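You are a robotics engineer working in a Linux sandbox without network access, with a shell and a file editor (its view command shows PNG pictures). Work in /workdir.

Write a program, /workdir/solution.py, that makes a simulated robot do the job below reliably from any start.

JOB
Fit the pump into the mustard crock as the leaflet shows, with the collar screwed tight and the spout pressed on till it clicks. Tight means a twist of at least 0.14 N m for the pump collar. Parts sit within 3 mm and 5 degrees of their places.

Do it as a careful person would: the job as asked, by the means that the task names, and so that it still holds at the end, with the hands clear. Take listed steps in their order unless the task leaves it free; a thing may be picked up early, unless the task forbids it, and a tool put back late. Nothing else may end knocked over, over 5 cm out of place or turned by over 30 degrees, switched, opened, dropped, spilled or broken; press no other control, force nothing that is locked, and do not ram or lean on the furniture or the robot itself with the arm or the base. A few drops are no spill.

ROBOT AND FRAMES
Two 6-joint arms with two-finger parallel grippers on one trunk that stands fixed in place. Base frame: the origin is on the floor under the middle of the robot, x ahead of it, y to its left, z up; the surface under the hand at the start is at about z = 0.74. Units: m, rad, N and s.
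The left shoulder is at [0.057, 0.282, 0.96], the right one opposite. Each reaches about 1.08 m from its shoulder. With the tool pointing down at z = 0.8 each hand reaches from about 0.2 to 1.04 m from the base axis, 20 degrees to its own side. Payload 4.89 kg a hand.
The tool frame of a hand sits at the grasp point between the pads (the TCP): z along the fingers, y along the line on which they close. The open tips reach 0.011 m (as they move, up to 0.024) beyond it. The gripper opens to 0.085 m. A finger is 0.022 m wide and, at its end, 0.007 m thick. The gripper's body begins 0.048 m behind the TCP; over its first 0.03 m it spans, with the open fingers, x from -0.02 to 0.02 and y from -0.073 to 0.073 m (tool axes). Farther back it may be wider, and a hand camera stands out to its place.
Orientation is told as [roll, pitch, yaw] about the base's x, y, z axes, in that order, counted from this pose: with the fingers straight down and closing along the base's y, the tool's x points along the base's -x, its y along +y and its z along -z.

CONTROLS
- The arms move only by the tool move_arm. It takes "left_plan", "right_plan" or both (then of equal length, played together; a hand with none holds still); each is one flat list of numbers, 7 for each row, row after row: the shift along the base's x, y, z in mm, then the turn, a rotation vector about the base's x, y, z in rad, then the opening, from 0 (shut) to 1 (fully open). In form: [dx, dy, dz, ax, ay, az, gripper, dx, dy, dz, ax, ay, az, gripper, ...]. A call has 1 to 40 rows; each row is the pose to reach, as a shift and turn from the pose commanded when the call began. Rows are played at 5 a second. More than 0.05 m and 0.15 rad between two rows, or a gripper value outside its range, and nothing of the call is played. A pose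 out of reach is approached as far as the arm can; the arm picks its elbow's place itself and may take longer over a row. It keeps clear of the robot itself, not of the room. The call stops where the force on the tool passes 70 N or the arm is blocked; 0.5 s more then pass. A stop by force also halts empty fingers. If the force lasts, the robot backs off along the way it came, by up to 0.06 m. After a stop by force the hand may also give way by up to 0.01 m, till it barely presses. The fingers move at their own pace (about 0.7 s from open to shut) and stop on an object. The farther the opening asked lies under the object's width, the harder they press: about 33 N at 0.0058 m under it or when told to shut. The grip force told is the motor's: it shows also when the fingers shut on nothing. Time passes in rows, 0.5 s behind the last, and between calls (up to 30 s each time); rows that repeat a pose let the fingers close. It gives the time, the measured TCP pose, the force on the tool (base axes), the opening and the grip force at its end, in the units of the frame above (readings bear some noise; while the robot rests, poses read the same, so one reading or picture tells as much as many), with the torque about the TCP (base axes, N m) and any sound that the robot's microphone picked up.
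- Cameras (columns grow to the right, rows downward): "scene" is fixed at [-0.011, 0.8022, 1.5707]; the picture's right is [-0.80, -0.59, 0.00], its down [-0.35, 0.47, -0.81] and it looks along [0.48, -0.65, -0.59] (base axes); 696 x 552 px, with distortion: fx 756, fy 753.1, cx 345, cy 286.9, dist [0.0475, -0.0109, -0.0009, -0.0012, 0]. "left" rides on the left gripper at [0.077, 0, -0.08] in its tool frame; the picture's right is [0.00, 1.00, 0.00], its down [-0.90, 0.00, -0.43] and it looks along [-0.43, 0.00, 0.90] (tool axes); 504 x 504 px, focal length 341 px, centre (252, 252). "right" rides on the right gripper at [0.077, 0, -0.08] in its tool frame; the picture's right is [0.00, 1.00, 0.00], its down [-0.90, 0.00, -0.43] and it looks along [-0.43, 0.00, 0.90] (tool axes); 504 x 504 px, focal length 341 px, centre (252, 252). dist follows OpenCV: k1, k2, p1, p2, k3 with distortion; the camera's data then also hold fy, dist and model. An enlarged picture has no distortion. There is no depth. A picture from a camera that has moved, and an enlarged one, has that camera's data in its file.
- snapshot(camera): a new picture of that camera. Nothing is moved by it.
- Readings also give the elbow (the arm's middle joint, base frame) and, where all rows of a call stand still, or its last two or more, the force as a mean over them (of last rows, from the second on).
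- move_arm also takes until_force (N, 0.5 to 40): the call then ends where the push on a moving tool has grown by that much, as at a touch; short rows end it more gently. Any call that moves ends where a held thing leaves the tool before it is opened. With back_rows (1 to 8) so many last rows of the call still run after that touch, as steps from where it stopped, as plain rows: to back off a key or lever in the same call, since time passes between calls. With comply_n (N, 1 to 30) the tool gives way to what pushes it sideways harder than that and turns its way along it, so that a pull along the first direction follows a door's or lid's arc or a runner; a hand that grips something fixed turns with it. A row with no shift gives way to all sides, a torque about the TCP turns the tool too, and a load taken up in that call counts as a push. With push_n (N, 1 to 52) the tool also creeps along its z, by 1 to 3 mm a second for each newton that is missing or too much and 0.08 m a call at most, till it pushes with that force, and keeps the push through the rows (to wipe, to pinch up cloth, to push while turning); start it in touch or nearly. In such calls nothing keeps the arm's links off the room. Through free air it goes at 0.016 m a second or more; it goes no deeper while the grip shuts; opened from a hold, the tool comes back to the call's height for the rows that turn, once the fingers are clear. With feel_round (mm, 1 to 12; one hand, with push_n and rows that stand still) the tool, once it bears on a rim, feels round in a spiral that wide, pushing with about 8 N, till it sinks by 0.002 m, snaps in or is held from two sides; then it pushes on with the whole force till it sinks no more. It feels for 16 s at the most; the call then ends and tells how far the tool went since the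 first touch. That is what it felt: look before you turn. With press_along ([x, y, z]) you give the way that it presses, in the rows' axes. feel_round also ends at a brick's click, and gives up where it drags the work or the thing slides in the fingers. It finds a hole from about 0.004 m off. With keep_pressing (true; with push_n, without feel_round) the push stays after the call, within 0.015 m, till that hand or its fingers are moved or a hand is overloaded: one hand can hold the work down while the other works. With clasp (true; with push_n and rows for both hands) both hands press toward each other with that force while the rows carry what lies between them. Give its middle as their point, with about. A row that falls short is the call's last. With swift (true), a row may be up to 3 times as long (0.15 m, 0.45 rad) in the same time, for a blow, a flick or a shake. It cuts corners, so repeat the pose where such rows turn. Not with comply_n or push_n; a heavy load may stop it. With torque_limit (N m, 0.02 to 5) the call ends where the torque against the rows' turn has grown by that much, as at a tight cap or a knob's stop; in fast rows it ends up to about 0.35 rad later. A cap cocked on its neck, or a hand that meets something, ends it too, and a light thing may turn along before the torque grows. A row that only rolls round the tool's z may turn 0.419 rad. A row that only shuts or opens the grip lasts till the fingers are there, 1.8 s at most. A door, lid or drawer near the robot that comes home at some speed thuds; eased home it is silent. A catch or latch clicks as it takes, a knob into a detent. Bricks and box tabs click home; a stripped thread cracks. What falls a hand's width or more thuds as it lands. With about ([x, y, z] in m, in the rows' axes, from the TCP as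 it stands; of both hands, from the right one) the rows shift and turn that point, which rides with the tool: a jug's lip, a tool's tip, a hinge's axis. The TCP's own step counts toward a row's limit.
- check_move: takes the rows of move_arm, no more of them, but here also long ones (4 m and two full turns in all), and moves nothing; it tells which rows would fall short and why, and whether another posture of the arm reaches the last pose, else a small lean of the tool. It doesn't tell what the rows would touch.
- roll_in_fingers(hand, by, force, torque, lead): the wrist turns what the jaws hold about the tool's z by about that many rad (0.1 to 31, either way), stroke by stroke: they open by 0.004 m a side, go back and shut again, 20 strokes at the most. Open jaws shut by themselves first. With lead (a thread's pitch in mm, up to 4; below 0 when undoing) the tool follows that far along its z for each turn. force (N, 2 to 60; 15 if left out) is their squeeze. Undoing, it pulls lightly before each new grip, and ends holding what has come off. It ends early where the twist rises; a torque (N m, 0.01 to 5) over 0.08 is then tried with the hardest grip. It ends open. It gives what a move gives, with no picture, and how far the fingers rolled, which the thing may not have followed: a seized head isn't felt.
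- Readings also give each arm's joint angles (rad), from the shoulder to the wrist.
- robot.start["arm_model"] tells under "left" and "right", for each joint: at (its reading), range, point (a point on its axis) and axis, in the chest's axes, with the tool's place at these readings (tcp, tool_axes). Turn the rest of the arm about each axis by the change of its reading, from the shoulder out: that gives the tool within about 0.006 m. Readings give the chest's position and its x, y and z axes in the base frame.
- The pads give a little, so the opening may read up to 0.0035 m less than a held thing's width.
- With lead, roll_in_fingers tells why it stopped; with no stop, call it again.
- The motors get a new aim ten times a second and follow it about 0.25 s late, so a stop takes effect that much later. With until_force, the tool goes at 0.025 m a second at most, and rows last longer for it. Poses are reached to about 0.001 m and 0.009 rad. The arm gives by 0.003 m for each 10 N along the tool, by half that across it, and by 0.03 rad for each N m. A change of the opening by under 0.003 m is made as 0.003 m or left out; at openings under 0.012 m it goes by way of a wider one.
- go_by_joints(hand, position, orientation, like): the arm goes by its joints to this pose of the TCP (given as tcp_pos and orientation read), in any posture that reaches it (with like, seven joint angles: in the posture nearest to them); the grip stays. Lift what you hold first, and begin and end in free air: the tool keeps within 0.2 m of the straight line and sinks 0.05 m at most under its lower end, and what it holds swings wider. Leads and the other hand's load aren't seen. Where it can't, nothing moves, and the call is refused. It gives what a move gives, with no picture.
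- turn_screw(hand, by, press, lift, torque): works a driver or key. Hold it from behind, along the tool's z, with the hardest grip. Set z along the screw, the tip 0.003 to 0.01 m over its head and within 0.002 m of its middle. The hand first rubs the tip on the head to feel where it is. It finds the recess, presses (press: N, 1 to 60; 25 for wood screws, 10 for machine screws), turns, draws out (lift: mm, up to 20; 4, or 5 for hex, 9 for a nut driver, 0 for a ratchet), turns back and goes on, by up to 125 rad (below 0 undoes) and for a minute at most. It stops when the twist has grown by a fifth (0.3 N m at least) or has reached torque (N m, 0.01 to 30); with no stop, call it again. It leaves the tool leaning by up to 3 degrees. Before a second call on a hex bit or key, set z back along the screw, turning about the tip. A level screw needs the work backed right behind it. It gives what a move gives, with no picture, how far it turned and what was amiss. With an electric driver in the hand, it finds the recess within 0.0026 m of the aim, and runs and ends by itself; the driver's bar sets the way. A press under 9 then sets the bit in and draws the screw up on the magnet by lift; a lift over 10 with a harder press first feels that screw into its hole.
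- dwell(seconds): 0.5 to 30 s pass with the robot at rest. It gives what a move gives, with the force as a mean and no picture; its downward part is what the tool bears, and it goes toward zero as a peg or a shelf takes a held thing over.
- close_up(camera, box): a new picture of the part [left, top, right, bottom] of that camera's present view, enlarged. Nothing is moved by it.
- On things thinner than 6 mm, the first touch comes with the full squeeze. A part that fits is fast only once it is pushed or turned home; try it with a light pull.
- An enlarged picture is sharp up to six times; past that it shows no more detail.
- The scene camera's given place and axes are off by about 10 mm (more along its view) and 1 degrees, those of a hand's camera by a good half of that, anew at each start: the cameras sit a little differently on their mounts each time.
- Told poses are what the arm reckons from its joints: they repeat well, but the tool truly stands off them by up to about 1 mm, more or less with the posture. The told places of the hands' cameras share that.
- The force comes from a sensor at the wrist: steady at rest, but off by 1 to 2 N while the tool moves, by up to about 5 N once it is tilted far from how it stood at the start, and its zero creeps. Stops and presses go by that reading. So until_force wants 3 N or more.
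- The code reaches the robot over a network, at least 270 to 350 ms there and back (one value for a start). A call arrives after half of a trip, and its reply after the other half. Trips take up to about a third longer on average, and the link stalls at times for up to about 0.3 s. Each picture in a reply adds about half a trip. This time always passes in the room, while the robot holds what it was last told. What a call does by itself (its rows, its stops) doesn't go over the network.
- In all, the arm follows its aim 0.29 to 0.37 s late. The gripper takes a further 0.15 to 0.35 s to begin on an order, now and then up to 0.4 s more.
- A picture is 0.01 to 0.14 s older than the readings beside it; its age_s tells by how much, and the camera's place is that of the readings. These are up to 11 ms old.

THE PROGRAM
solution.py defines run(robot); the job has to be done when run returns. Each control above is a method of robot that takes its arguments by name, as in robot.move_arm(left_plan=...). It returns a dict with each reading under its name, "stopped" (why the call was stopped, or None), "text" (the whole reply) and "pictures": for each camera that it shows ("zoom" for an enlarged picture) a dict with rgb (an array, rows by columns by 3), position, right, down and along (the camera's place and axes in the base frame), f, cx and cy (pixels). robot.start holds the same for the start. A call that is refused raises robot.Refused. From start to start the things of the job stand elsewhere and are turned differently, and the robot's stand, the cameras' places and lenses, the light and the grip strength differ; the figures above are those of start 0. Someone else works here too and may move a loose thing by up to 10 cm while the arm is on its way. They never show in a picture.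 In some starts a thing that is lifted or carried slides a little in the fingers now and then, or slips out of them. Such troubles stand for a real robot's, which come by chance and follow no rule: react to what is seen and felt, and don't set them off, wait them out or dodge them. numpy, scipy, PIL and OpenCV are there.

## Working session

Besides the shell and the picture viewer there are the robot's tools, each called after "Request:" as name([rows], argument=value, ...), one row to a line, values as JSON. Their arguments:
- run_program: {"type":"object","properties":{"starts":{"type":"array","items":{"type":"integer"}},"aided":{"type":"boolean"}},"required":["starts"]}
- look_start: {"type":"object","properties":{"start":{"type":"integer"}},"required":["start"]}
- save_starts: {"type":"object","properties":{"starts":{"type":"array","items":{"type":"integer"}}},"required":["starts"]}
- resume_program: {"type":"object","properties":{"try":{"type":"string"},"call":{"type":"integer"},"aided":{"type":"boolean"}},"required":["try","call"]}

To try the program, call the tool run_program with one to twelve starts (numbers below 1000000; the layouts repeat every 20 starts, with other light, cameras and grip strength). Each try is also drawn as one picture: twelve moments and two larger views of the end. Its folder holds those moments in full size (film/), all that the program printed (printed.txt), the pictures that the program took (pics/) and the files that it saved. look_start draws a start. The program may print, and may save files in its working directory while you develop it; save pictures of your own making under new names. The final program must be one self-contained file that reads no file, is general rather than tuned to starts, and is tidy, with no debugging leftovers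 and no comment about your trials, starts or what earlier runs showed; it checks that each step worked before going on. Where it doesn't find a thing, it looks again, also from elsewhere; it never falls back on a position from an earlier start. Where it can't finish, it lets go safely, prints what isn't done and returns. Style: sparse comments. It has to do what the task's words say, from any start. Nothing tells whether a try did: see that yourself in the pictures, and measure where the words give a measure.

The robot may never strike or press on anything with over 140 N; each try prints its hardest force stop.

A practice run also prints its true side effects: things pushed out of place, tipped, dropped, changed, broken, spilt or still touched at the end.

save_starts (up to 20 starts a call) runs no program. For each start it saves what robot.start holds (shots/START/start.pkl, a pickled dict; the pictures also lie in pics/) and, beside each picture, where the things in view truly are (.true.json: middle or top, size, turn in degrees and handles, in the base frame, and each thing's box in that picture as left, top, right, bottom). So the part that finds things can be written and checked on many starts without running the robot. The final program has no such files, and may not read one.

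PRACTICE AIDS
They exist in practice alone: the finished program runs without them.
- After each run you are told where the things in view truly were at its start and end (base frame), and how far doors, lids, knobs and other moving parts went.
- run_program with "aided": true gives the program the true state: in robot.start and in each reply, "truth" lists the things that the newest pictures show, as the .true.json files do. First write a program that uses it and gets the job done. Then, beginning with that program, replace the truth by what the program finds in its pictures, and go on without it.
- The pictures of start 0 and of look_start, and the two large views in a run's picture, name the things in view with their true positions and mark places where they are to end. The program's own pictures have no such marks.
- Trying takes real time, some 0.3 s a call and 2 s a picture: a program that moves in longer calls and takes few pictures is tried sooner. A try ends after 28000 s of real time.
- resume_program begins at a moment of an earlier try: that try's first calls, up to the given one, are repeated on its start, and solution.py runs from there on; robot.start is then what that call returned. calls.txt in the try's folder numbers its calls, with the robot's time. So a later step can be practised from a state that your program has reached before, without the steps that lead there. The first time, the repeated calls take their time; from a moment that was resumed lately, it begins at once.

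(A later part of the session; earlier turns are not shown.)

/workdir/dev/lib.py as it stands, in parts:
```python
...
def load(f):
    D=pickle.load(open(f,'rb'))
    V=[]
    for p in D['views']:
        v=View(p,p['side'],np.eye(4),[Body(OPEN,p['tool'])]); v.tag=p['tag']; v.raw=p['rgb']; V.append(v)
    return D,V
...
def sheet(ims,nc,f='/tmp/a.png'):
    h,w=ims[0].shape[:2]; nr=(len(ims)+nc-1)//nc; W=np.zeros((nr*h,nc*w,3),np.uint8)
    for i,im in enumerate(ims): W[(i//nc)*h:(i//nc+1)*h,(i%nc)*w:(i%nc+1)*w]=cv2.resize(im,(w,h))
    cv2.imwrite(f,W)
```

View /tmp/a.png

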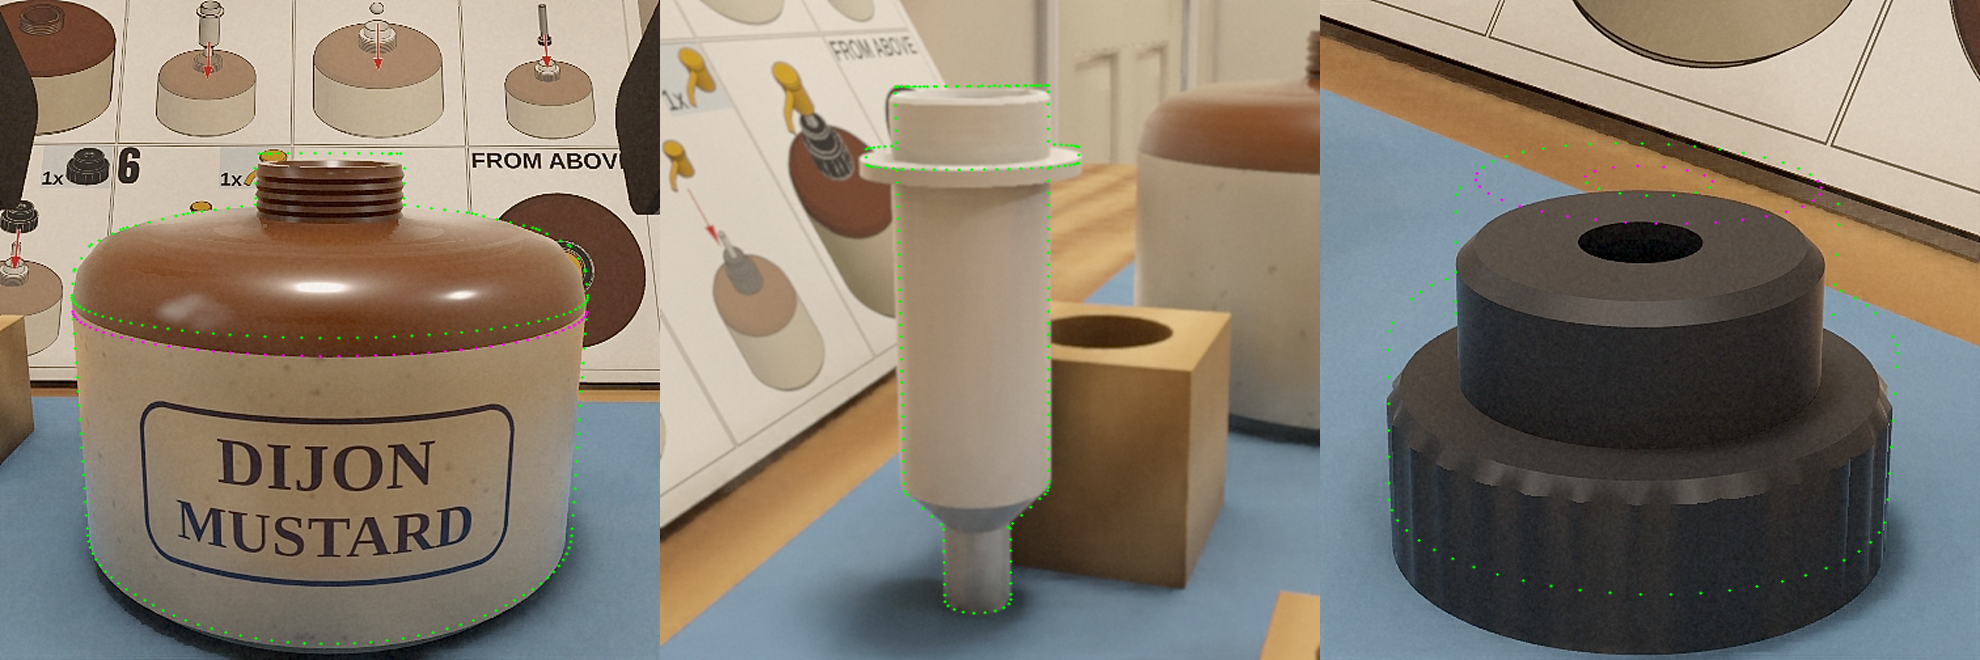

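```bash
cd /workdir && ls . src dev runs
```

```text
.:
dev
pics
runs
shots
solution.py
src
start0

dev:
base.py
collect.py
ev.py
grid.py
lib.py
mont.py
t1.py

runs:
002_start15
003_start0
004_start0
005_start0
006_start0
007_start0
008_start0
009_start100
009_start102
009_start103
009_start104
009_start106
009_start110
009_start112
009_start113
009_start115
009_start119
009_start120
009_start122
010_start16
011_start16
011_start7
011_start8
011_start9

src:
a_geom.py
b_solids.py
c_models.py
d_view.py
k_chain.py
```

```bash
cd /workdir && cat src/a_geom.py src/b_solids.py src/c_models.py
```

```text
"""Fits the pump into the mustard crock: barrel, ball, plunger, collar, spout."""
import itertools

import cv2
import numpy as np
from scipy import ndimage
from scipy.spatial.transform import Rotation

MM = 0.001
DEG = np.pi / 180
UP = np.array([0.0, 0.0, 1.0])
FINGERS_DOWN = np.diag([-1.0, 1.0, -1.0])
FULL_GAP = 0.085
TABLE_Z = 0.74
CAMERA_AT = np.array([0.077, 0.0, -0.08])
CAMERA_TILT = 25.47 * DEG


class GiveUp(Exception):
    """A step cannot be finished."""


# ---------------------------------------------------------------- poses

def turn(vector):
    return Rotation.from_rotvec(vector).as_matrix()


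def turn_of(matrix):
    return Rotation.from_matrix(matrix).as_rotvec()


def yawed(angle):
    return turn(UP * angle)


def unit(vector):
    return vector / (np.linalg.norm(vector, axis=-1, keepdims=True) + 1e-12)


def wrapped(angle):
    return (angle + np.pi) % (2 * np.pi) - np.pi


def heading(vector):
    return np.arctan2(vector[1], vector[0])


def swing(start, end):
    """Rotation vector of the shortest turn from one direction to another."""
    axis = np.cross(start, end)
    angle = np.arctan2(np.linalg.norm(axis), start @ end)
    if np.linalg.norm(axis) < 1e-9:
        axis = np.cross(start, [0.6, 0.8, 0.01])
    return unit(axis) * angle


def frame(position=(0, 0, 0), axes=np.eye(3)):
    pose = np.eye(4)
    pose[:3, :3], pose[:3, 3] = axes, position
    return pose


def inverse(pose):
    return frame(-pose[:3, :3].T @ pose[:3, 3], pose[:3, :3].T)


def placed(pose, points):
    return np.asarray(points) @ pose[:3, :3].T + pose[:3, 3]


def shifted(pose, shift):
    return frame(pose[:3, 3] + shift, pose[:3, :3])


def twisted(pose, twist, pivot):
    """The pose shifted by twist[:3] and turned by twist[3:] about the pivot."""
    spin = turn(twist[3:])
    return frame(pivot + spin @ (pose[:3, 3] - pivot) + twist[:3], spin @ pose[:3, :3])


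def tilt_of(pose):
    return np.arccos(np.clip(pose[2, 2], -1, 1))


def tool_axes(yaw, pitch=0.0):
    return yawed(yaw) @ turn([0, pitch, 0]) @ FINGERS_DOWN


def viewpoint(target, distance, azimuth, elevation):
    """The tool pose from which the hand's camera looks straight at the target."""
    axes = tool_axes(azimuth, elevation + CAMERA_TILT - np.pi / 2)
    sight = np.array([-np.sin(CAMERA_TILT), 0, np.cos(CAMERA_TILT)])
    return frame(target - axes @ (distance * sight + CAMERA_AT), axes)


# ---------------------------------------------------------------- solids

class Lathe:
    """A turned solid. The profile runs from bottom to top in mm: (r, z), with a third
    entry where the corner shows as a line."""

    def __init__(self, profile, colour=None, place=np.eye(4)):
        self.colour, self.place = colour, place
        self.r, self.z = np.array([corner[:2] for corner in profile], float).T * MM
        self.dr, self.dz = np.diff(self.r), np.diff(self.z)
        self.length = np.hypot(self.dr, self.dz)
        self.normal = np.c_[self.dz, -self.dr] / self.length[:, None]
        step = np.clip(self.r.max() / 9, 1.5 * MM, 4 * MM)
        counts = np.ceil(2 * np.pi * self.r[1:-1] / step).astype(int)
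        self.ring = np.repeat(np.arange(1, len(profile) - 1), counts)
        self.ring_angle = np.concatenate([(np.arange(n) + 0.5) * 2 * np.pi / n for n in counts])
        self.marked = np.array([len(corner) > 2 for corner in profile])[self.ring]
        counts = np.where(self.dz > 0, self.length // step, 0).astype(int)
        self.flank = np.repeat(np.arange(len(counts)), counts)
        self.flank_at = np.concatenate([(np.arange(n) + 0.5) / max(n, 1) for n in counts])
        area = np.cumsum((self.r[1:] + self.r[:-1]) * self.length)
        count = int(np.pi * area[-1] / (2.5 * step) ** 2) + 8
        spot = np.interp((np.arange(count) + 0.5) / count * area[-1], np.r_[0, area], np.arange(len(profile)))
        face, angle = spot.astype(int), np.arange(count) * 2.39996
        self.skin = placed(place, self.on_face(face, spot - face, angle))
        self.skin_normal = self.spun(*self.normal[face].T, angle) @ place[:3, :3].T

    @staticmethod
    def spun(r, z, angle):
        return np.stack([r * np.cos(angle), r * np.sin(angle), z], -1)

    def on_face(self, face, part, angle):
        return self.spun(self.r[face] + part * self.dr[face], self.z[face] + part * self.dz[face], angle)

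    def edges(self, eye):
        """Points, tangents and outward normals of the lines seen from eye, and which are outline."""
        eye = placed(inverse(self.place), eye)
        points = self.spun(self.r[self.ring], self.z[self.ring], self.ring_angle)
        normals = [self.spun(*self.normal[self.ring - k].T, self.ring_angle) for k in (0, 1)]
        facing = [np.sum(normal * (eye - points), 1) > 0 for normal in normals]
        outline = facing[0] != facing[1]
        keep = outline | (self.marked & facing[0])
        tangents = self.spun(1.0, 0 * self.ring_angle, self.ring_angle + np.pi / 2)
        found = [(points[keep], tangents[keep], unit(sum(normals))[keep], outline[keep])]
        face = self.flank
        cosine = (self.r[face] + (eye[2] - self.z[face]) * self.dr[face] / self.dz[face]) / (np.hypot(*eye[:2]) + 1e-9)
        keep = np.abs(cosine) < 0.98
        face = face[keep]
        for side in (1, -1):
            angle = heading(eye) + side * np.arccos(cosine[keep])
            found.append((self.on_face(face, self.flank_at[keep], angle),
                          unit(self.spun(self.dr[face], self.dz[face], angle)),
                          self.spun(*self.normal[face].T, angle), np.ones(len(face), bool)))
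        points, tangents, normals, outline = (np.concatenate(column) for column in zip(*found))
        axes = self.place[:3, :3].T
        return placed(self.place, points), tangents @ axes, normals @ axes, outline

    def hides(self, points, eye):
        back = inverse(self.place)
        start = placed(back, points)
        ray = placed(back, eye) - start
        rise = np.where(np.abs(ray[:, 2:]) < 1e-4, 1e-4, ray[:, 2:])
        t0, t1 = (self.z[:-1] - start[:, 2:]) / rise, self.dz / rise
        x0, y0 = start[:, :1] + t0 * ray[:, :1], start[:, 1:2] + t0 * ray[:, 1:2]
        x1, y1 = t1 * ray[:, :1], t1 * ray[:, 1:2]
        a = x1 * x1 + y1 * y1 - self.dr ** 2 + 1e-18
        b = x0 * x1 + y0 * y1 - self.r[:-1] * self.dr
        square = b * b - a * (x0 * x0 + y0 * y0 - self.r[:-1] ** 2)
        hit = np.zeros(len(start), bool)
        for side in (1, -1):
            s = (side * np.sqrt(np.abs(square)) - b) / a
            t = t0 + s * t1
            hit |= ((square > 0) & (s >= 0) & (s <= 1) & (t > 0) & (t < 1)).any(1)
        return hit

    def distance(self, points):
        """Distance to the solid, taken as a stack of filled cylinders."""
        local = placed(inverse(self.place), points)
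        wall = self.dz > 0
        out = np.hypot(local[:, :1], local[:, 1:2]) - np.maximum(self.r[:-1], self.r[1:])[wall]
        over = np.abs(local[:, 2:] - (self.z[:-1] + self.dz / 2)[wall]) - self.dz[wall] / 2
        return (np.hypot(out.clip(0), over.clip(0)) + np.maximum(out, over).clip(None, 0)).min(1)


class Box:
    """A block given by its spans in mm; lines are the (start, end) pairs that are fitted to pictures."""

    colour = None

    def __init__(self, x, y, z, lines=(), place=np.eye(4)):
        spans = np.sort(np.array([x, y, z], float), 1) * MM
        self.place = place @ frame(spans.mean(1))
        self.half = np.ptp(spans, axis=1) / 2
        grid = np.stack(np.meshgrid(*[np.linspace(-h, h, int(h / (4 * MM)) + 2) for h in self.half]), -1).reshape(-1, 3)
        self.skin = placed(self.place, grid[(np.abs(grid) > self.half - 1e-6).any(1)])
        self.lines = [placed(place, np.array(line) * MM) for line in lines]

    def edges(self, eye):
        found = [(np.zeros((0, 3)), np.zeros((0, 3)))]
        for start, end in self.lines:
            count = int(np.linalg.norm(end - start) / (5 * MM))
            found.append((np.linspace(start, end, count), np.tile(unit(end - start), (count, 1))))
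        points, tangents = (np.concatenate(column) for column in zip(*found))
        normals = np.cross(tangents, self.place[:3, 2])
        far = np.sum(normals * (eye - points), 1) < 0
        return points[far], tangents[far], normals[far], far[far]

    def hides(self, points, eye):
        back = inverse(self.place)
        start = placed(back, points)
        ray = placed(back, eye) - start + 1e-12
        low, high = (-self.half - start) / ray, (self.half - start) / ray
        return np.minimum(low, high).max(1).clip(0) < np.maximum(low, high).min(1).clip(None, 1)

    def distance(self, points):
        out = np.abs(placed(inverse(self.place), points)) - self.half
        return np.linalg.norm(out.clip(0), axis=1) + out.max(1).clip(None, 0)


class Shape:
    def __init__(self, *solids):
        self.solids = solids
        self.skin = np.concatenate([solid.skin for solid in solids])
        self.middle = self.skin.mean(0)
        self.radius = np.linalg.norm(self.skin - self.middle, axis=1).max() + 3 * MM


class Body:
    """A shape at a pose in the base frame."""

    def __init__(self, shape, pose):
        self.shape, self.pose = shape, pose
        self.middle = placed(pose, shape.middle)

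    def skin(self):
        return placed(self.pose, self.shape.skin)

    def hides(self, points, eye):
        hidden = np.zeros(len(points), bool)
        near = np.linalg.norm(np.cross(unit(points - eye), self.middle - eye), axis=1) < self.shape.radius
        if near.any():
            back = inverse(self.pose)
            points, eye = placed(back, points[near]), placed(back, eye)
            hidden[near] = np.any([solid.hides(points, eye) for solid in self.shape.solids], 0)
        return hidden

    def distance(self, points, cap=0.05):
        points = points[np.linalg.norm(points - self.middle, axis=1) < self.shape.radius + cap]
        if not len(points):
            return cap
        points = placed(inverse(self.pose), points)
        return min(cap, *(solid.distance(points).min() for solid in self.shape.solids))

    def edges(self, eye, others=()):
        """Points, tangents, normals and outline flags of the lines that nothing hides from eye."""
        local = placed(inverse(self.pose), eye)
        points, tangents, normals, outline = (
            np.concatenate(column) for column in zip(*(solid.edges(local) for solid in self.shape.solids)))
        axes = self.pose[:3, :3].T
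        points, tangents, normals = placed(self.pose, points), tangents @ axes, normals @ axes
        keep = self.shows(points + 0.15 * MM * normals, eye, others)
        return points[keep], tangents[keep], normals[keep], outline[keep]

    def faces(self, eye, others=()):
        """Surface points seen from eye, by colour."""
        found = []
        for solid in self.shape.solids:
            if solid.colour:
                points, normals = placed(self.pose, solid.skin), solid.skin_normal @ self.pose[:3, :3].T
                front = np.sum(normals * unit(eye - points), 1) > 0.35
                points = points[front] + 0.15 * MM * normals[front]
                found.append((solid.colour, points[self.shows(points, eye, others)]))
        return found

    def shows(self, points, eye, others):
        return ~np.any([body.hides(points, eye) for body in (self, *others)], 0)


def tube(start, end, radius, colour):
    start, end = np.array(start, float), np.array(end, float)
    length = np.linalg.norm(end - start)
    place = frame(start * MM, turn(swing(UP, unit(end - start))))
    return Lathe([(0, 0), (radius, 0), (radius, length), (0, length)], colour, place)


def tip_reach(gap):
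    """How far the finger tips reach beyond the TCP at this opening."""
    return np.sqrt(0.05715 ** 2 - (gap / 2 - 0.0049) ** 2) - 0.033


def hand_shape(gap):
    half, tip = gap / 2 / MM, tip_reach(gap) / MM
    boxes = [Box((-20, 20), (-42, 42), (-100, -49)), Box((-57, -31), (-15, 15), (-123, -83)),
             Box((62, 98), (-14, 14), (-118, -83)), Lathe([(0, -210), (39, -210), (39, -100), (0, -100)])]
    for side in (1, -1):
        boxes += [Box((-11, 11), (side * half, side * (half + 7)), (tip - 38, tip)),
                  Box((-9, 9), (side * (half + 7), side * (half + 14)), (tip - 40, tip - 6)),
                  Box((-19, 19), (side * half, side * (half + 33)), (tip - 62, tip - 38)),
                  Box((-19, 19), (side * half / 2, side * (63 + half * 0.3)), (-96, tip - 62))]
    return Shape(*boxes)


def board_shape():
    corners = np.array([(120, -270), (120, 270), (-120, 270), (-120, -270)], float)
    lines = []
    for start, end in zip(corners, np.roll(corners, -1, 0)):
        inset = 25 * unit(end - start)
        lines.append(([*(start + inset), 0], [*(end - inset), 0]))
    return Shape(Box((-120, 120), (-270, 270), (-12, 0), lines))


# Each part's origin is the middle of its foot; the spout's nozzle points along its x.
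LINE = True
BOARD = board_shape()
CROCK = Shape(
    Lathe([(0, 0), (70, 0), (75, 5), (75, 72, LINE), (75, 76), (0, 76)], 'cream'),
    Lathe([(0, 76), (75, 76), (74, 83), (70, 89), (62, 93), (45, 97), (22, 100), (22, 113), (21, 115), (18, 115),
           (16.2, 113, LINE), (16.2, 95), (0, 95)], 'brown'))
BARREL = Shape(Lathe([(0, 0), (7, 0), (7, 17), (15, 25), (15, 92), (21, 92), (21, 95), (15, 95), (15, 107),
                      (13, 107, LINE), (13, 52), (0, 52)], 'white'))
BALL = Shape(Lathe([(8 * np.sin(a), 8 - 8 * np.cos(a)) for a in np.linspace(0, np.pi, 13)], 'steel'))
PLUNGER = Shape(Lathe([(0, 0), (11, 0), (12, 1), (12, 11), (11, 12), (0, 12)], 'black'),
                Lathe([(0, 12), (6, 12), (6, 91), (4.7, 92, LINE), (0, 92)], 'steel'))
COLLAR = Shape(Lathe([(0, 16), (22.5, 16), (22.5, 0, LINE), (27, 0), (27, 18), (25.5, 20), (20, 20), (20, 33),
                      (18, 35, LINE), (6.7, 35, LINE), (6.7, 20), (0, 20)], 'black'))
SPOUT = Shape(Lathe([(0, 14), (6.2, 14), (6.2, 2), (8, 0, LINE), (16, 0), (16, 25), (18, 25), (18, 28.5), (16.5, 30, LINE),
                     (0, 30)], 'yellow'),
              tube((14, 0, 19), (52, 0, 19), 4.5, 'yellow'), tube((52, 0, 19), (62, 0, 10), 4, 'yellow'))
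```

```bash
cd /workdir && cat src/d_view.py src/k_chain.py dev/lib.py dev/collect.py dev/t1.py
```

```text
# ---------------------------------------------------------------- pictures

class View:
    """A hand camera's picture with the camera's pose (x right, y down, z along)."""

    def __init__(self, picture, side, mount, hands):
        self.side, self.hands = side, hands
        axes = turn(turn_of(np.column_stack([picture[axis] for axis in ('right', 'down', 'along')])))
        self.told = frame(picture['position'], axes)
        self.pose = self.told @ mount
        self.f, self.centre = picture['f'], np.array([picture['cx'], picture['cy']]) - 0.5
        self.rgb = cv2.GaussianBlur(picture['rgb'].astype(np.float32), (0, 0), 0.8)
        self.size = np.array(self.rgb.shape[1::-1])
        self.layers = {}

    @property
    def eye(self):
        return self.pose[:3, 3]

    def project(self, points):
        local = (points - self.eye) @ self.pose[:3, :3]
        return local[..., :2] / local[..., 2:].clip(0.005) * self.f + self.centre

    def inside(self, pixels, margin=3):
        return ((pixels > margin) & (pixels < self.size - 1 - margin)).all(-1)

    def on_plane(self, pixels, height):
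        rays = np.c_[(pixels - self.centre) / self.f, np.ones(len(pixels))] @ self.pose[:3, :3].T
        return self.eye + rays * (height - self.eye[2]) / rays[:, 2:].clip(None, -1e-3)

    def pixel_size(self, point):
        return max((point - self.eye) @ self.pose[:3, 2], 0.02) / self.f

    def lines(self, body, others=()):
        """The body's visible line points, their pixels, outward image normals and outline flags."""
        points, tangents, normals, outline = body.edges(self.eye, (*self.hands, *others))
        pixels = self.project(points)
        along = unit(self.project(points + 1e-4 * tangents) - pixels)
        across = np.c_[along[:, 1], -along[:, 0]]
        across[np.sum(across * (self.project(points + 1e-4 * normals) - pixels), 1) < 0] *= -1
        keep = self.inside(pixels)
        return points[keep], pixels[keep], across[keep], outline[keep]

    def edge_offsets(self, pixels, across, reach):
        """Distance to the best edge across each line point, and the edge's weight (0: none)."""
        steps = np.arange(-np.ceil(reach) - 1.5, np.ceil(reach) + 1.6, 0.5)
        along = np.c_[-across[:, 1], across[:, 0]]
        grid = pixels[:, None] + across[:, None] * steps[:, None]
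        profile = sum(sampled(self.rgb, grid + k * along[:, None]) for k in (-1.5, 0, 1.5)) / 3
        change = (profile[:, 2:] - profile[:, :-2]) @ CONTRAST
        strength = np.linalg.norm(change, axis=2) / (profile.mean((1, 2))[:, None] + 40)
        left, middle, right = strength[:, :-2], strength[:, 1:-1], strength[:, 2:]
        weight = ((middle >= left) & (middle > right)) * middle ** 2 / (middle ** 2 + 0.03 ** 2)
        best = np.argmax(weight * middle ** 0.3 * np.exp(-(steps[2:-2] / reach) ** 2), 1)
        left, middle, right, weight = (a[np.arange(len(best)), best] for a in (left, middle, right, weight))
        fine = (0.25 * (left - right) / np.minimum(left - 2 * middle + right, -1e-9)).clip(-0.25, 0.25)
        return steps[2:-2][best] + fine, weight


# Brightness and two colour differences; colour counts more, as shadows and wood grain have little.
CONTRAST = np.array([[1 / 3, 1 / 3, 1 / 3], [0.7, 0, -0.7], [-0.7, 1.4, -0.7]], np.float32).T


def sampled(image, pixels):
    pixels = pixels.astype(np.float32)
    return cv2.remap(image, pixels[..., 0], pixels[..., 1], cv2.INTER_LINEAR, borderMode=cv2.BORDER_REPLICATE)


def edge_equations(view, body, others, reach):
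    """For each line point: its place, the pixels per metre that a shift moves it across its line,
    the offset of the edge found there, and a robust weight."""
    points, pixels, across, _ = view.lines(body, others)
    if len(points) < 4:
        return np.zeros((0, 3)), np.zeros((0, 3)), np.zeros(0), np.zeros(0)
    reach = float(np.clip(reach / view.pixel_size(body.middle), 1.5, 30))
    offset, weight = view.edge_offsets(pixels, across, reach)
    depth = (points - view.eye) @ view.pose[:3, 2]
    slope = np.c_[across * view.f, -np.sum(across * (pixels - view.centre), 1)] / depth[:, None]
    return points, slope @ view.pose[:3, :3].T, offset, weight / (1 + (2.5 * offset / reach) ** 2)


def twist_rows(points, slope, pivot):
    return np.c_[slope, np.cross(points - pivot, slope)]


# ---------------------------------------------------------------- arms

class Chain:
    """Kinematics of one arm, for trying out paths before they are run."""

    def __init__(self, model, chest):
        self.live = [i for i, axis in enumerate(model['axis']) if any(axis)]
        self.zero = np.array(model['at'])[self.live]
        self.limits = np.array(model['range'])[self.live]
        self.points = placed(chest, np.array(model['point'])[self.live])
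        self.axes = unit(np.array(model['axis'])[self.live] @ chest[:3, :3].T)
        self.tool = chest @ frame(model['tcp'], turn(turn_of(np.array(model['tool_axes']).T)))

    def forward(self, joints):
        spins = turn(self.axes * (joints - self.zero)[:, None])
        pose, points, axes = np.eye(4), [], []
        for spin, point, axis in zip(spins, self.points, self.axes):
            points.append(placed(pose, point))
            axes.append(pose[:3, :3] @ axis)
            pose = pose @ frame(point - spin @ point, spin)
        return pose @ self.tool, np.array(points), np.array(axes)

    def follow(self, poses, joints):
        """Joint angles and wrist points along the poses; None if the arm can't follow."""
        wrists = []
        for goal in poses:
            before = joints
            for _ in range(8):
                pose, points, axes = self.forward(joints)
                error = np.r_[goal[:3, 3] - pose[:3, 3], turn_of(goal[:3, :3] @ pose[:3, :3].T)]
                if np.abs(error).max() < 0.002:
                    break
                jacobian = np.vstack([np.cross(axes, pose[:3, 3] - points).T, axes.T])
                joints = joints + np.linalg.solve(jacobian.T @ jacobian + 1e-5 * np.eye(6), jacobian.T @ error)
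            else:
                return None
            room = np.minimum(joints - self.limits[:, 0], self.limits[:, 1] - joints)
            straight = abs(np.sin(joints[4])) < 0.25 or joints[2] < 0.3
            if room.min() < 0.06 or straight or np.abs(joints - before).max() > 0.6:
                return None
            wrists.append(points[3:])
        return joints, np.array(wrists)


def between(start, end, step=0.04, turn_step=0.13, extra_turns=0):
    """Poses on the straight line to end; the roll about the tool's z may go the long way round."""
    shift = end[:3, 3] - start[:3, 3]
    lean = swing(start[:3, 2], end[:3, 2])
    rest = (turn(lean) @ start[:3, :3]).T @ end[:3, :3]
    roll = heading(rest[:, 0]) + 2 * np.pi * extra_turns
    count = int(max(np.linalg.norm(shift) / step, np.hypot(np.linalg.norm(lean), roll) / turn_step)) + 1
    return [frame(start[:3, 3] + shift * s, turn(lean * s) @ start[:3, :3] @ yawed(roll * s))
            for s in np.arange(1, count + 1) / count]


def rows_of(start, poses, opening):
    rows, last = [], np.zeros(3)
    for pose in poses:
        vector = turn_of(pose[:3, :3] @ start[:3, :3].T)
        last = min((vector + k * 2 * np.pi * unit(vector) for k in (0, -1, 1)),
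                   key=lambda option: np.linalg.norm(option - last))
        rows += [*(pose[:3, 3] - start[:3, 3]) / MM, *last, opening]
    return [float(value) for value in rows]
import glob,pickle,sys,time
for _f in sorted(glob.glob('/workdir/src/*.py')):
    exec(compile(open(_f).read(),_f,'exec'))
OPEN=hand_shape(0.085)
def load(f):
    D=pickle.load(open(f,'rb'))
    V=[]
    for p in D['views']:
        v=View(p,p['side'],np.eye(4),[Body(OPEN,p['tool'])]); v.tag=p['tag']; v.raw=p['rgb']; V.append(v)
    return D,V
def draw(v,bodies,others=(),scale=1,crop=None,gamma=1.0,size=None,flip=True):
    im=np.clip((getattr(v,'raw',v.rgb)/255.)**gamma*255,0,255).astype(np.uint8)[:,:,::-1]
    x0=y0=0
    if crop is not None:
        c=v.project(bodies[0].middle); h=int(crop/v.pixel_size(bodies[0].middle))
        x0,y0=int(c[0])-h,int(c[1])-h
        im=cv2.warpAffine(np.ascontiguousarray(im),np.float32([[1,0,-x0],[0,1,-y0]]),(2*h,2*h))
    if size: scale=size/im.shape[0]
    im=cv2.resize(im,(int(round(im.shape[1]*scale)),int(round(im.shape[0]*scale))),interpolation=cv2.INTER_CUBIC)
    for b in bodies:
        _,px,_,o=v.lines(b,[x for x in list(bodies)+list(others) if x is not b])
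        for p,oo in zip(px,o):
            q=((p-[x0,y0]+0.5)*scale-0.5)*16
            cv2.circle(im,(int(q[0]),int(q[1])),14,(0,255,0) if oo else (255,0,255),-1,cv2.LINE_AA,4)
    return im[::-1,::-1].copy() if flip else im
def sheet(ims,nc,f='/tmp/a.png'):
    h,w=ims[0].shape[:2]; nr=(len(ims)+nc-1)//nc; W=np.zeros((nr*h,nc*w,3),np.uint8)
    for i,im in enumerate(ims): W[(i//nc)*h:(i//nc+1)*h,(i%nc)*w:(i%nc+1)*w]=cv2.resize(im,(w,h))
    cv2.imwrite(f,W)
import pickle
def run(robot):
    state = {'r': robot.start}
    chest = frame(robot.start['chest position'], np.array(robot.start['chest axes']).T)
    chains = {s: Chain(robot.start['arm_model'][s], chest) for s in ('left', 'right')}
    known = {t['name']: t for t in robot.start['truth']}
    def pose(s):
        r = state['r']; return frame(r[s + '_tcp_pos'], Rotation.from_euler('xyz', r[s + '_orientation']).as_matrix() @ FINGERS_DOWN)
    def go(s, goal):
        a = pose(s); top = max(1.0, min(a[2, 3], goal[2, 3]))
        u = shifted(a, UP * max(0, top - a[2, 3])); o = shifted(goal, UP * max(0, top - goal[2, 3]))
        q = np.array(state['r'][s + '_joint angles'])[chains[s].live]
        for k in (0, 1, -1):
            poses = between(a, u) + between(u, o, extra_turns=k) + between(o, goal)
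            if chains[s].follow(poses, q) is None: continue
            st = int(np.ceil(len(poses) / 39)); sub = poses[st - 1::st] + poses[-1:]
            c = robot.check_move(**{s + '_plan': rows_of(a, sub, 1.0)})
            if 'every row is in reach' not in c['text']:
                LOG.append(c['text']); continue
            poses.append(goal)
            for i in range(0, len(poses), 40):
                state['r'] = robot.move_arm(**{s + '_plan': rows_of(a, poses[i:i + 40], 1.0)}); a = poses[i:i + 40][-1]
            return np.linalg.norm(pose(s)[:3, 3] - goal[:3, 3]) < 0.003
        return False
    D = []; LOG = []
    def shot(s, tag, P, dist, az, el, zoom=1):
        if not go(s, viewpoint(np.array(P), dist, az * DEG, el * DEG)):
            LOG.append(f'no {s} {tag} {az} {el}'); return
        h = int(252 / zoom)
        r = robot.close_up(camera=s, box=[252 - h, 252 - h, 252 + h, 252 + h])
        for t in r['truth']: known[t['name']] = t
        D.append(dict(r['pictures']['zoom'], side=s, tag=tag, tool=pose(s)))
    park = lambda s, sg: go(s, frame([0.45, 0.42 * sg, 1.1], tool_axes(0)))
    C = np.array(known['mustard crock']['centre']) + [0, 0, 0.02]
    for s, sg in (('left', 1), ('right', -1)):
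        park('right' if s == 'left' else 'left', -sg)
        G = [C[0] - 0.03, C[1] + sg * 0.18, 0.76]
        shot(s, 'survey', G, 0.42, 0, 90)
        shot(s, 'survey', G, 0.42, -sg * 80, 55)
        shot(s, 'cal', C, 0.3, -sg * 80, 40)
        shot(s, 'cal', C, 0.28, -sg * 150, 65)
        shot(s, 'cal', C + [-0.03, 0.03 * sg, 0], 0.28, 0, 90)
        shot(s, 'cal', C, 0.28, sg * 70, 65)
        shot(s, 'cal', C, 0.3, 0, 40)
        for n in ('pump barrel', 'valve ball', 'pump plunger', 'pump collar', 'pump spout'):
            if n not in known: continue
            P = np.array(known[n]['centre'])
            if (P[1] - C[1]) * sg < 0: continue
            z = {'pump barrel': 2.5, 'valve ball': 5, 'pump plunger': 2.5, 'pump collar': 4, 'pump spout': 2.8}[n]
            shot(s, n, P, 0.27, 0, 85, z)
            shot(s, n, P, 0.27, -sg * 80, 45, z)
            shot(s, n, P, 0.27, 0 if P[0] > 0.5 else -sg * 170, 50, z)
    pickle.dump(dict(views=D, truth=known, log=LOG, start={k: v for k, v in robot.start.items() if k != 'pictures'}), open('data.pkl', 'wb'))
exec(open('/workdir/dev/lib.py').read())
o=pickle.load(open('runs/003_start0/shots.pkl','rb'))
C=Body(CROCK,frame([0.592,-0.015,0.752]))
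def fit(b,v,dof=3):
    for reach in (8,6,4,3,2,1.5,1,1,0.7,0.5):
        P,S,off,w=edge_equations(v,b,(),reach*MM)
        J=twist_rows(P,S,b.middle)
        H=(J.T*w)@J+np.diag([1e5]*3+[1e3,1e3,1e6]); x=np.linalg.solve(H,(J.T*w)@off)
        b=Body(b.shape,twisted(b.pose,x,b.middle))
    return b
ims=[]
for n,b in (('crock',C),('barrel',Body(BARREL,frame([0.657,0.18,0.752]))),('collar',Body(COLLAR,frame([0.638,-0.191,0.752])))):
    v=View(o[n],'left',np.eye(4),[]); v.raw=o[n]['rgb']
    b=fit(b,v); print(b.pose[:3,3],tilt_of(b.pose)/DEG)
    ims.append(draw(v,[b],size=660,gamma=0.7))
sheet(ims,3)
```

View /workdir/start0/pics/000_scene.png

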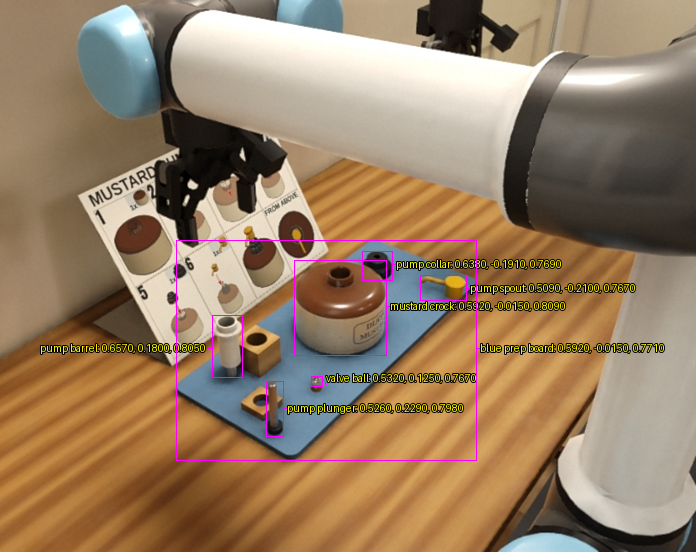

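```bash
cd /workdir && cat > dev/t2.py <<'E'
exec(open('/workdir/dev/lib.py').read())
D,V=load('runs/011_start9/data.pkl')
print([ (v.side[0],v.tag) for v in V])
print(D['truth'])
sheet([cv2.resize(v.raw[::-1,::-1,::-1],(300,300),interpolation=cv2.INTER_AREA) for v in V],6)
E
python3 dev/t2.py; cat shots/0/pics/*scene.true.json | head -c 2500
```

```text
[('l', 'survey'), ('l', 'survey'), ('l', 'cal'), ('l', 'cal'), ('l', 'cal'), ('l', 'cal'), ('l', 'cal'), ('l', 'pump barrel'), ('l', 'pump barrel'), ('l', 'pump barrel'), ('l', 'valve ball'), ('l', 'valve ball'), ('l', 'valve ball'), ('r', 'survey'), ('r', 'survey'), ('r', 'cal'), ('r', 'cal'), ('r', 'cal'), ('r', 'cal'), ('r', 'cal'), ('r', 'pump plunger'), ('r', 'pump plunger'), ('r', 'pump plunger'), ('r', 'pump collar'), ('r', 'pump collar'), ('r', 'pump collar'), ('r', 'pump spout'), ('r', 'pump spout'), ('r', 'pump spout')]
{'pump barrel': {'name': 'pump barrel', 'centre': [0.675, 0.277, 0.805], 'size': [0.042, 0.042, 0.107], 'yaw': -81.0, 'tilt': 0, 'foot_top_z': [0.752, 0.859]}, 'valve ball': {'name': 'valve ball', 'centre': [0.532, 0.175, 0.767], 'size': [0.016, 0.016, 0.016], 'yaw': -90.0, 'tilt': 0, 'foot_top_z': [0.759, 0.775]}, 'pump plunger': {'name': 'pump plunger', 'centre': [0.478, -0.041, 0.798], 'size': [0.024, 0.024, 0.092], 'yaw': -87.0, 'tilt': 0, 'foot_top_z': [0.752, 0.844]}, 'pump collar': {'name': 'pump collar', 'centre': [0.688, -0.164, 0.769], 'size': [0.054, 0.054, 0.035], 'yaw': 144.0, 'tilt': 0, 'foot_top_z': [0.752, 0.787]}, 'pump spout': {'name': 'pump spout', 'centre': [0.445, -0.177, 0.752], 'size': [0.036, 0.083, 0.03], 'yaw': -70.0, 'tilt': 86, 'foot_top_z': [0.725, 0.779]}, 'mustard crock': {'name': 'mustard crock', 'centre': [0.592, 0.035, 0.809], 'size': [0.15, 0.15, 0.115], 'yaw':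 -90.0, 'tilt': 0, 'foot_top_z': [0.752, 0.867]}, 'blue prep board': {'name': 'blue prep board', 'centre': [0.592, 0.035, 0.771], 'size': [0.54, 0.24, 0.062], 'yaw': -90.0, 'tilt': 0, 'foot_top_z': [0.74, 0.802]}, 'mustard pump leaflet': {'name': 'mustard pump leaflet', 'centre': [0.861, 0.019, 0.873], 'size': [0.42, 0.193, 0.265], 'yaw': -90.0, 'tilt': 0, 'foot_top_z': [0.74, 1.005]}}
{"time_s": 0.0, "things": [{"name": "pump barrel", "centre": [0.657, 0.18, 0.805], "size": [0.042, 0.042, 0.107], "yaw": 132.0, "tilt": 0, "foot_top_z": [0.752, 0.859], "box": [212, 315, 242, 377]}, {"name": "valve ball", "centre": [0.532, 0.125, 0.767], "size": [0.016, 0.016, 0.016], "yaw": -90.0, "tilt": 0, "foot_top_z": [0.759, 0.775], "box": [311, 376, 322, 386]}, {"name": "pump plunger", "centre": [0.526, 0.229, 0.798], "size": [0.024, 0.024, 0.092], "yaw": -143.0, "tilt": 0, "foot_top_z": [0.752, 0.844], "box": [266, 381, 283, 436]}, {"name": "pump collar", "centre": [0.638, -0.191, 0.769], "size": [0.054, 0.054, 0.035], "yaw": 14.0, "tilt": 0, "foot_top_z": [0.752, 0.787], "box": [362, 251, 392, 280]}, {"name": "pump spout", "centre": [0.509, -0.21, 0.767], "size": [0.036, 0.083, 0.03], "yaw": 101.0, "tilt": 0, "foot_top_z": [0.752, 0.782], "box": [420, 275, 466, 300]}, {"name": "mustard crock", "centre": [0.592, -0.015, 0.809], "size": [0.15, 0.15, 0.115], "yaw": -90.0, "tilt": 0, "foot_top_z": [0.752, 0.867], "box": [294, 260, 386, 355]}, {"name": "blue prep board", "centre": [0.592, -0.015, 0.771], "size": [0.54, 0.24, 0.062], "yaw": -90.0, "tilt": 0, "foot_top_z": [0.74, 0.802], "box": [176, 240, 476, 460]}]}
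```

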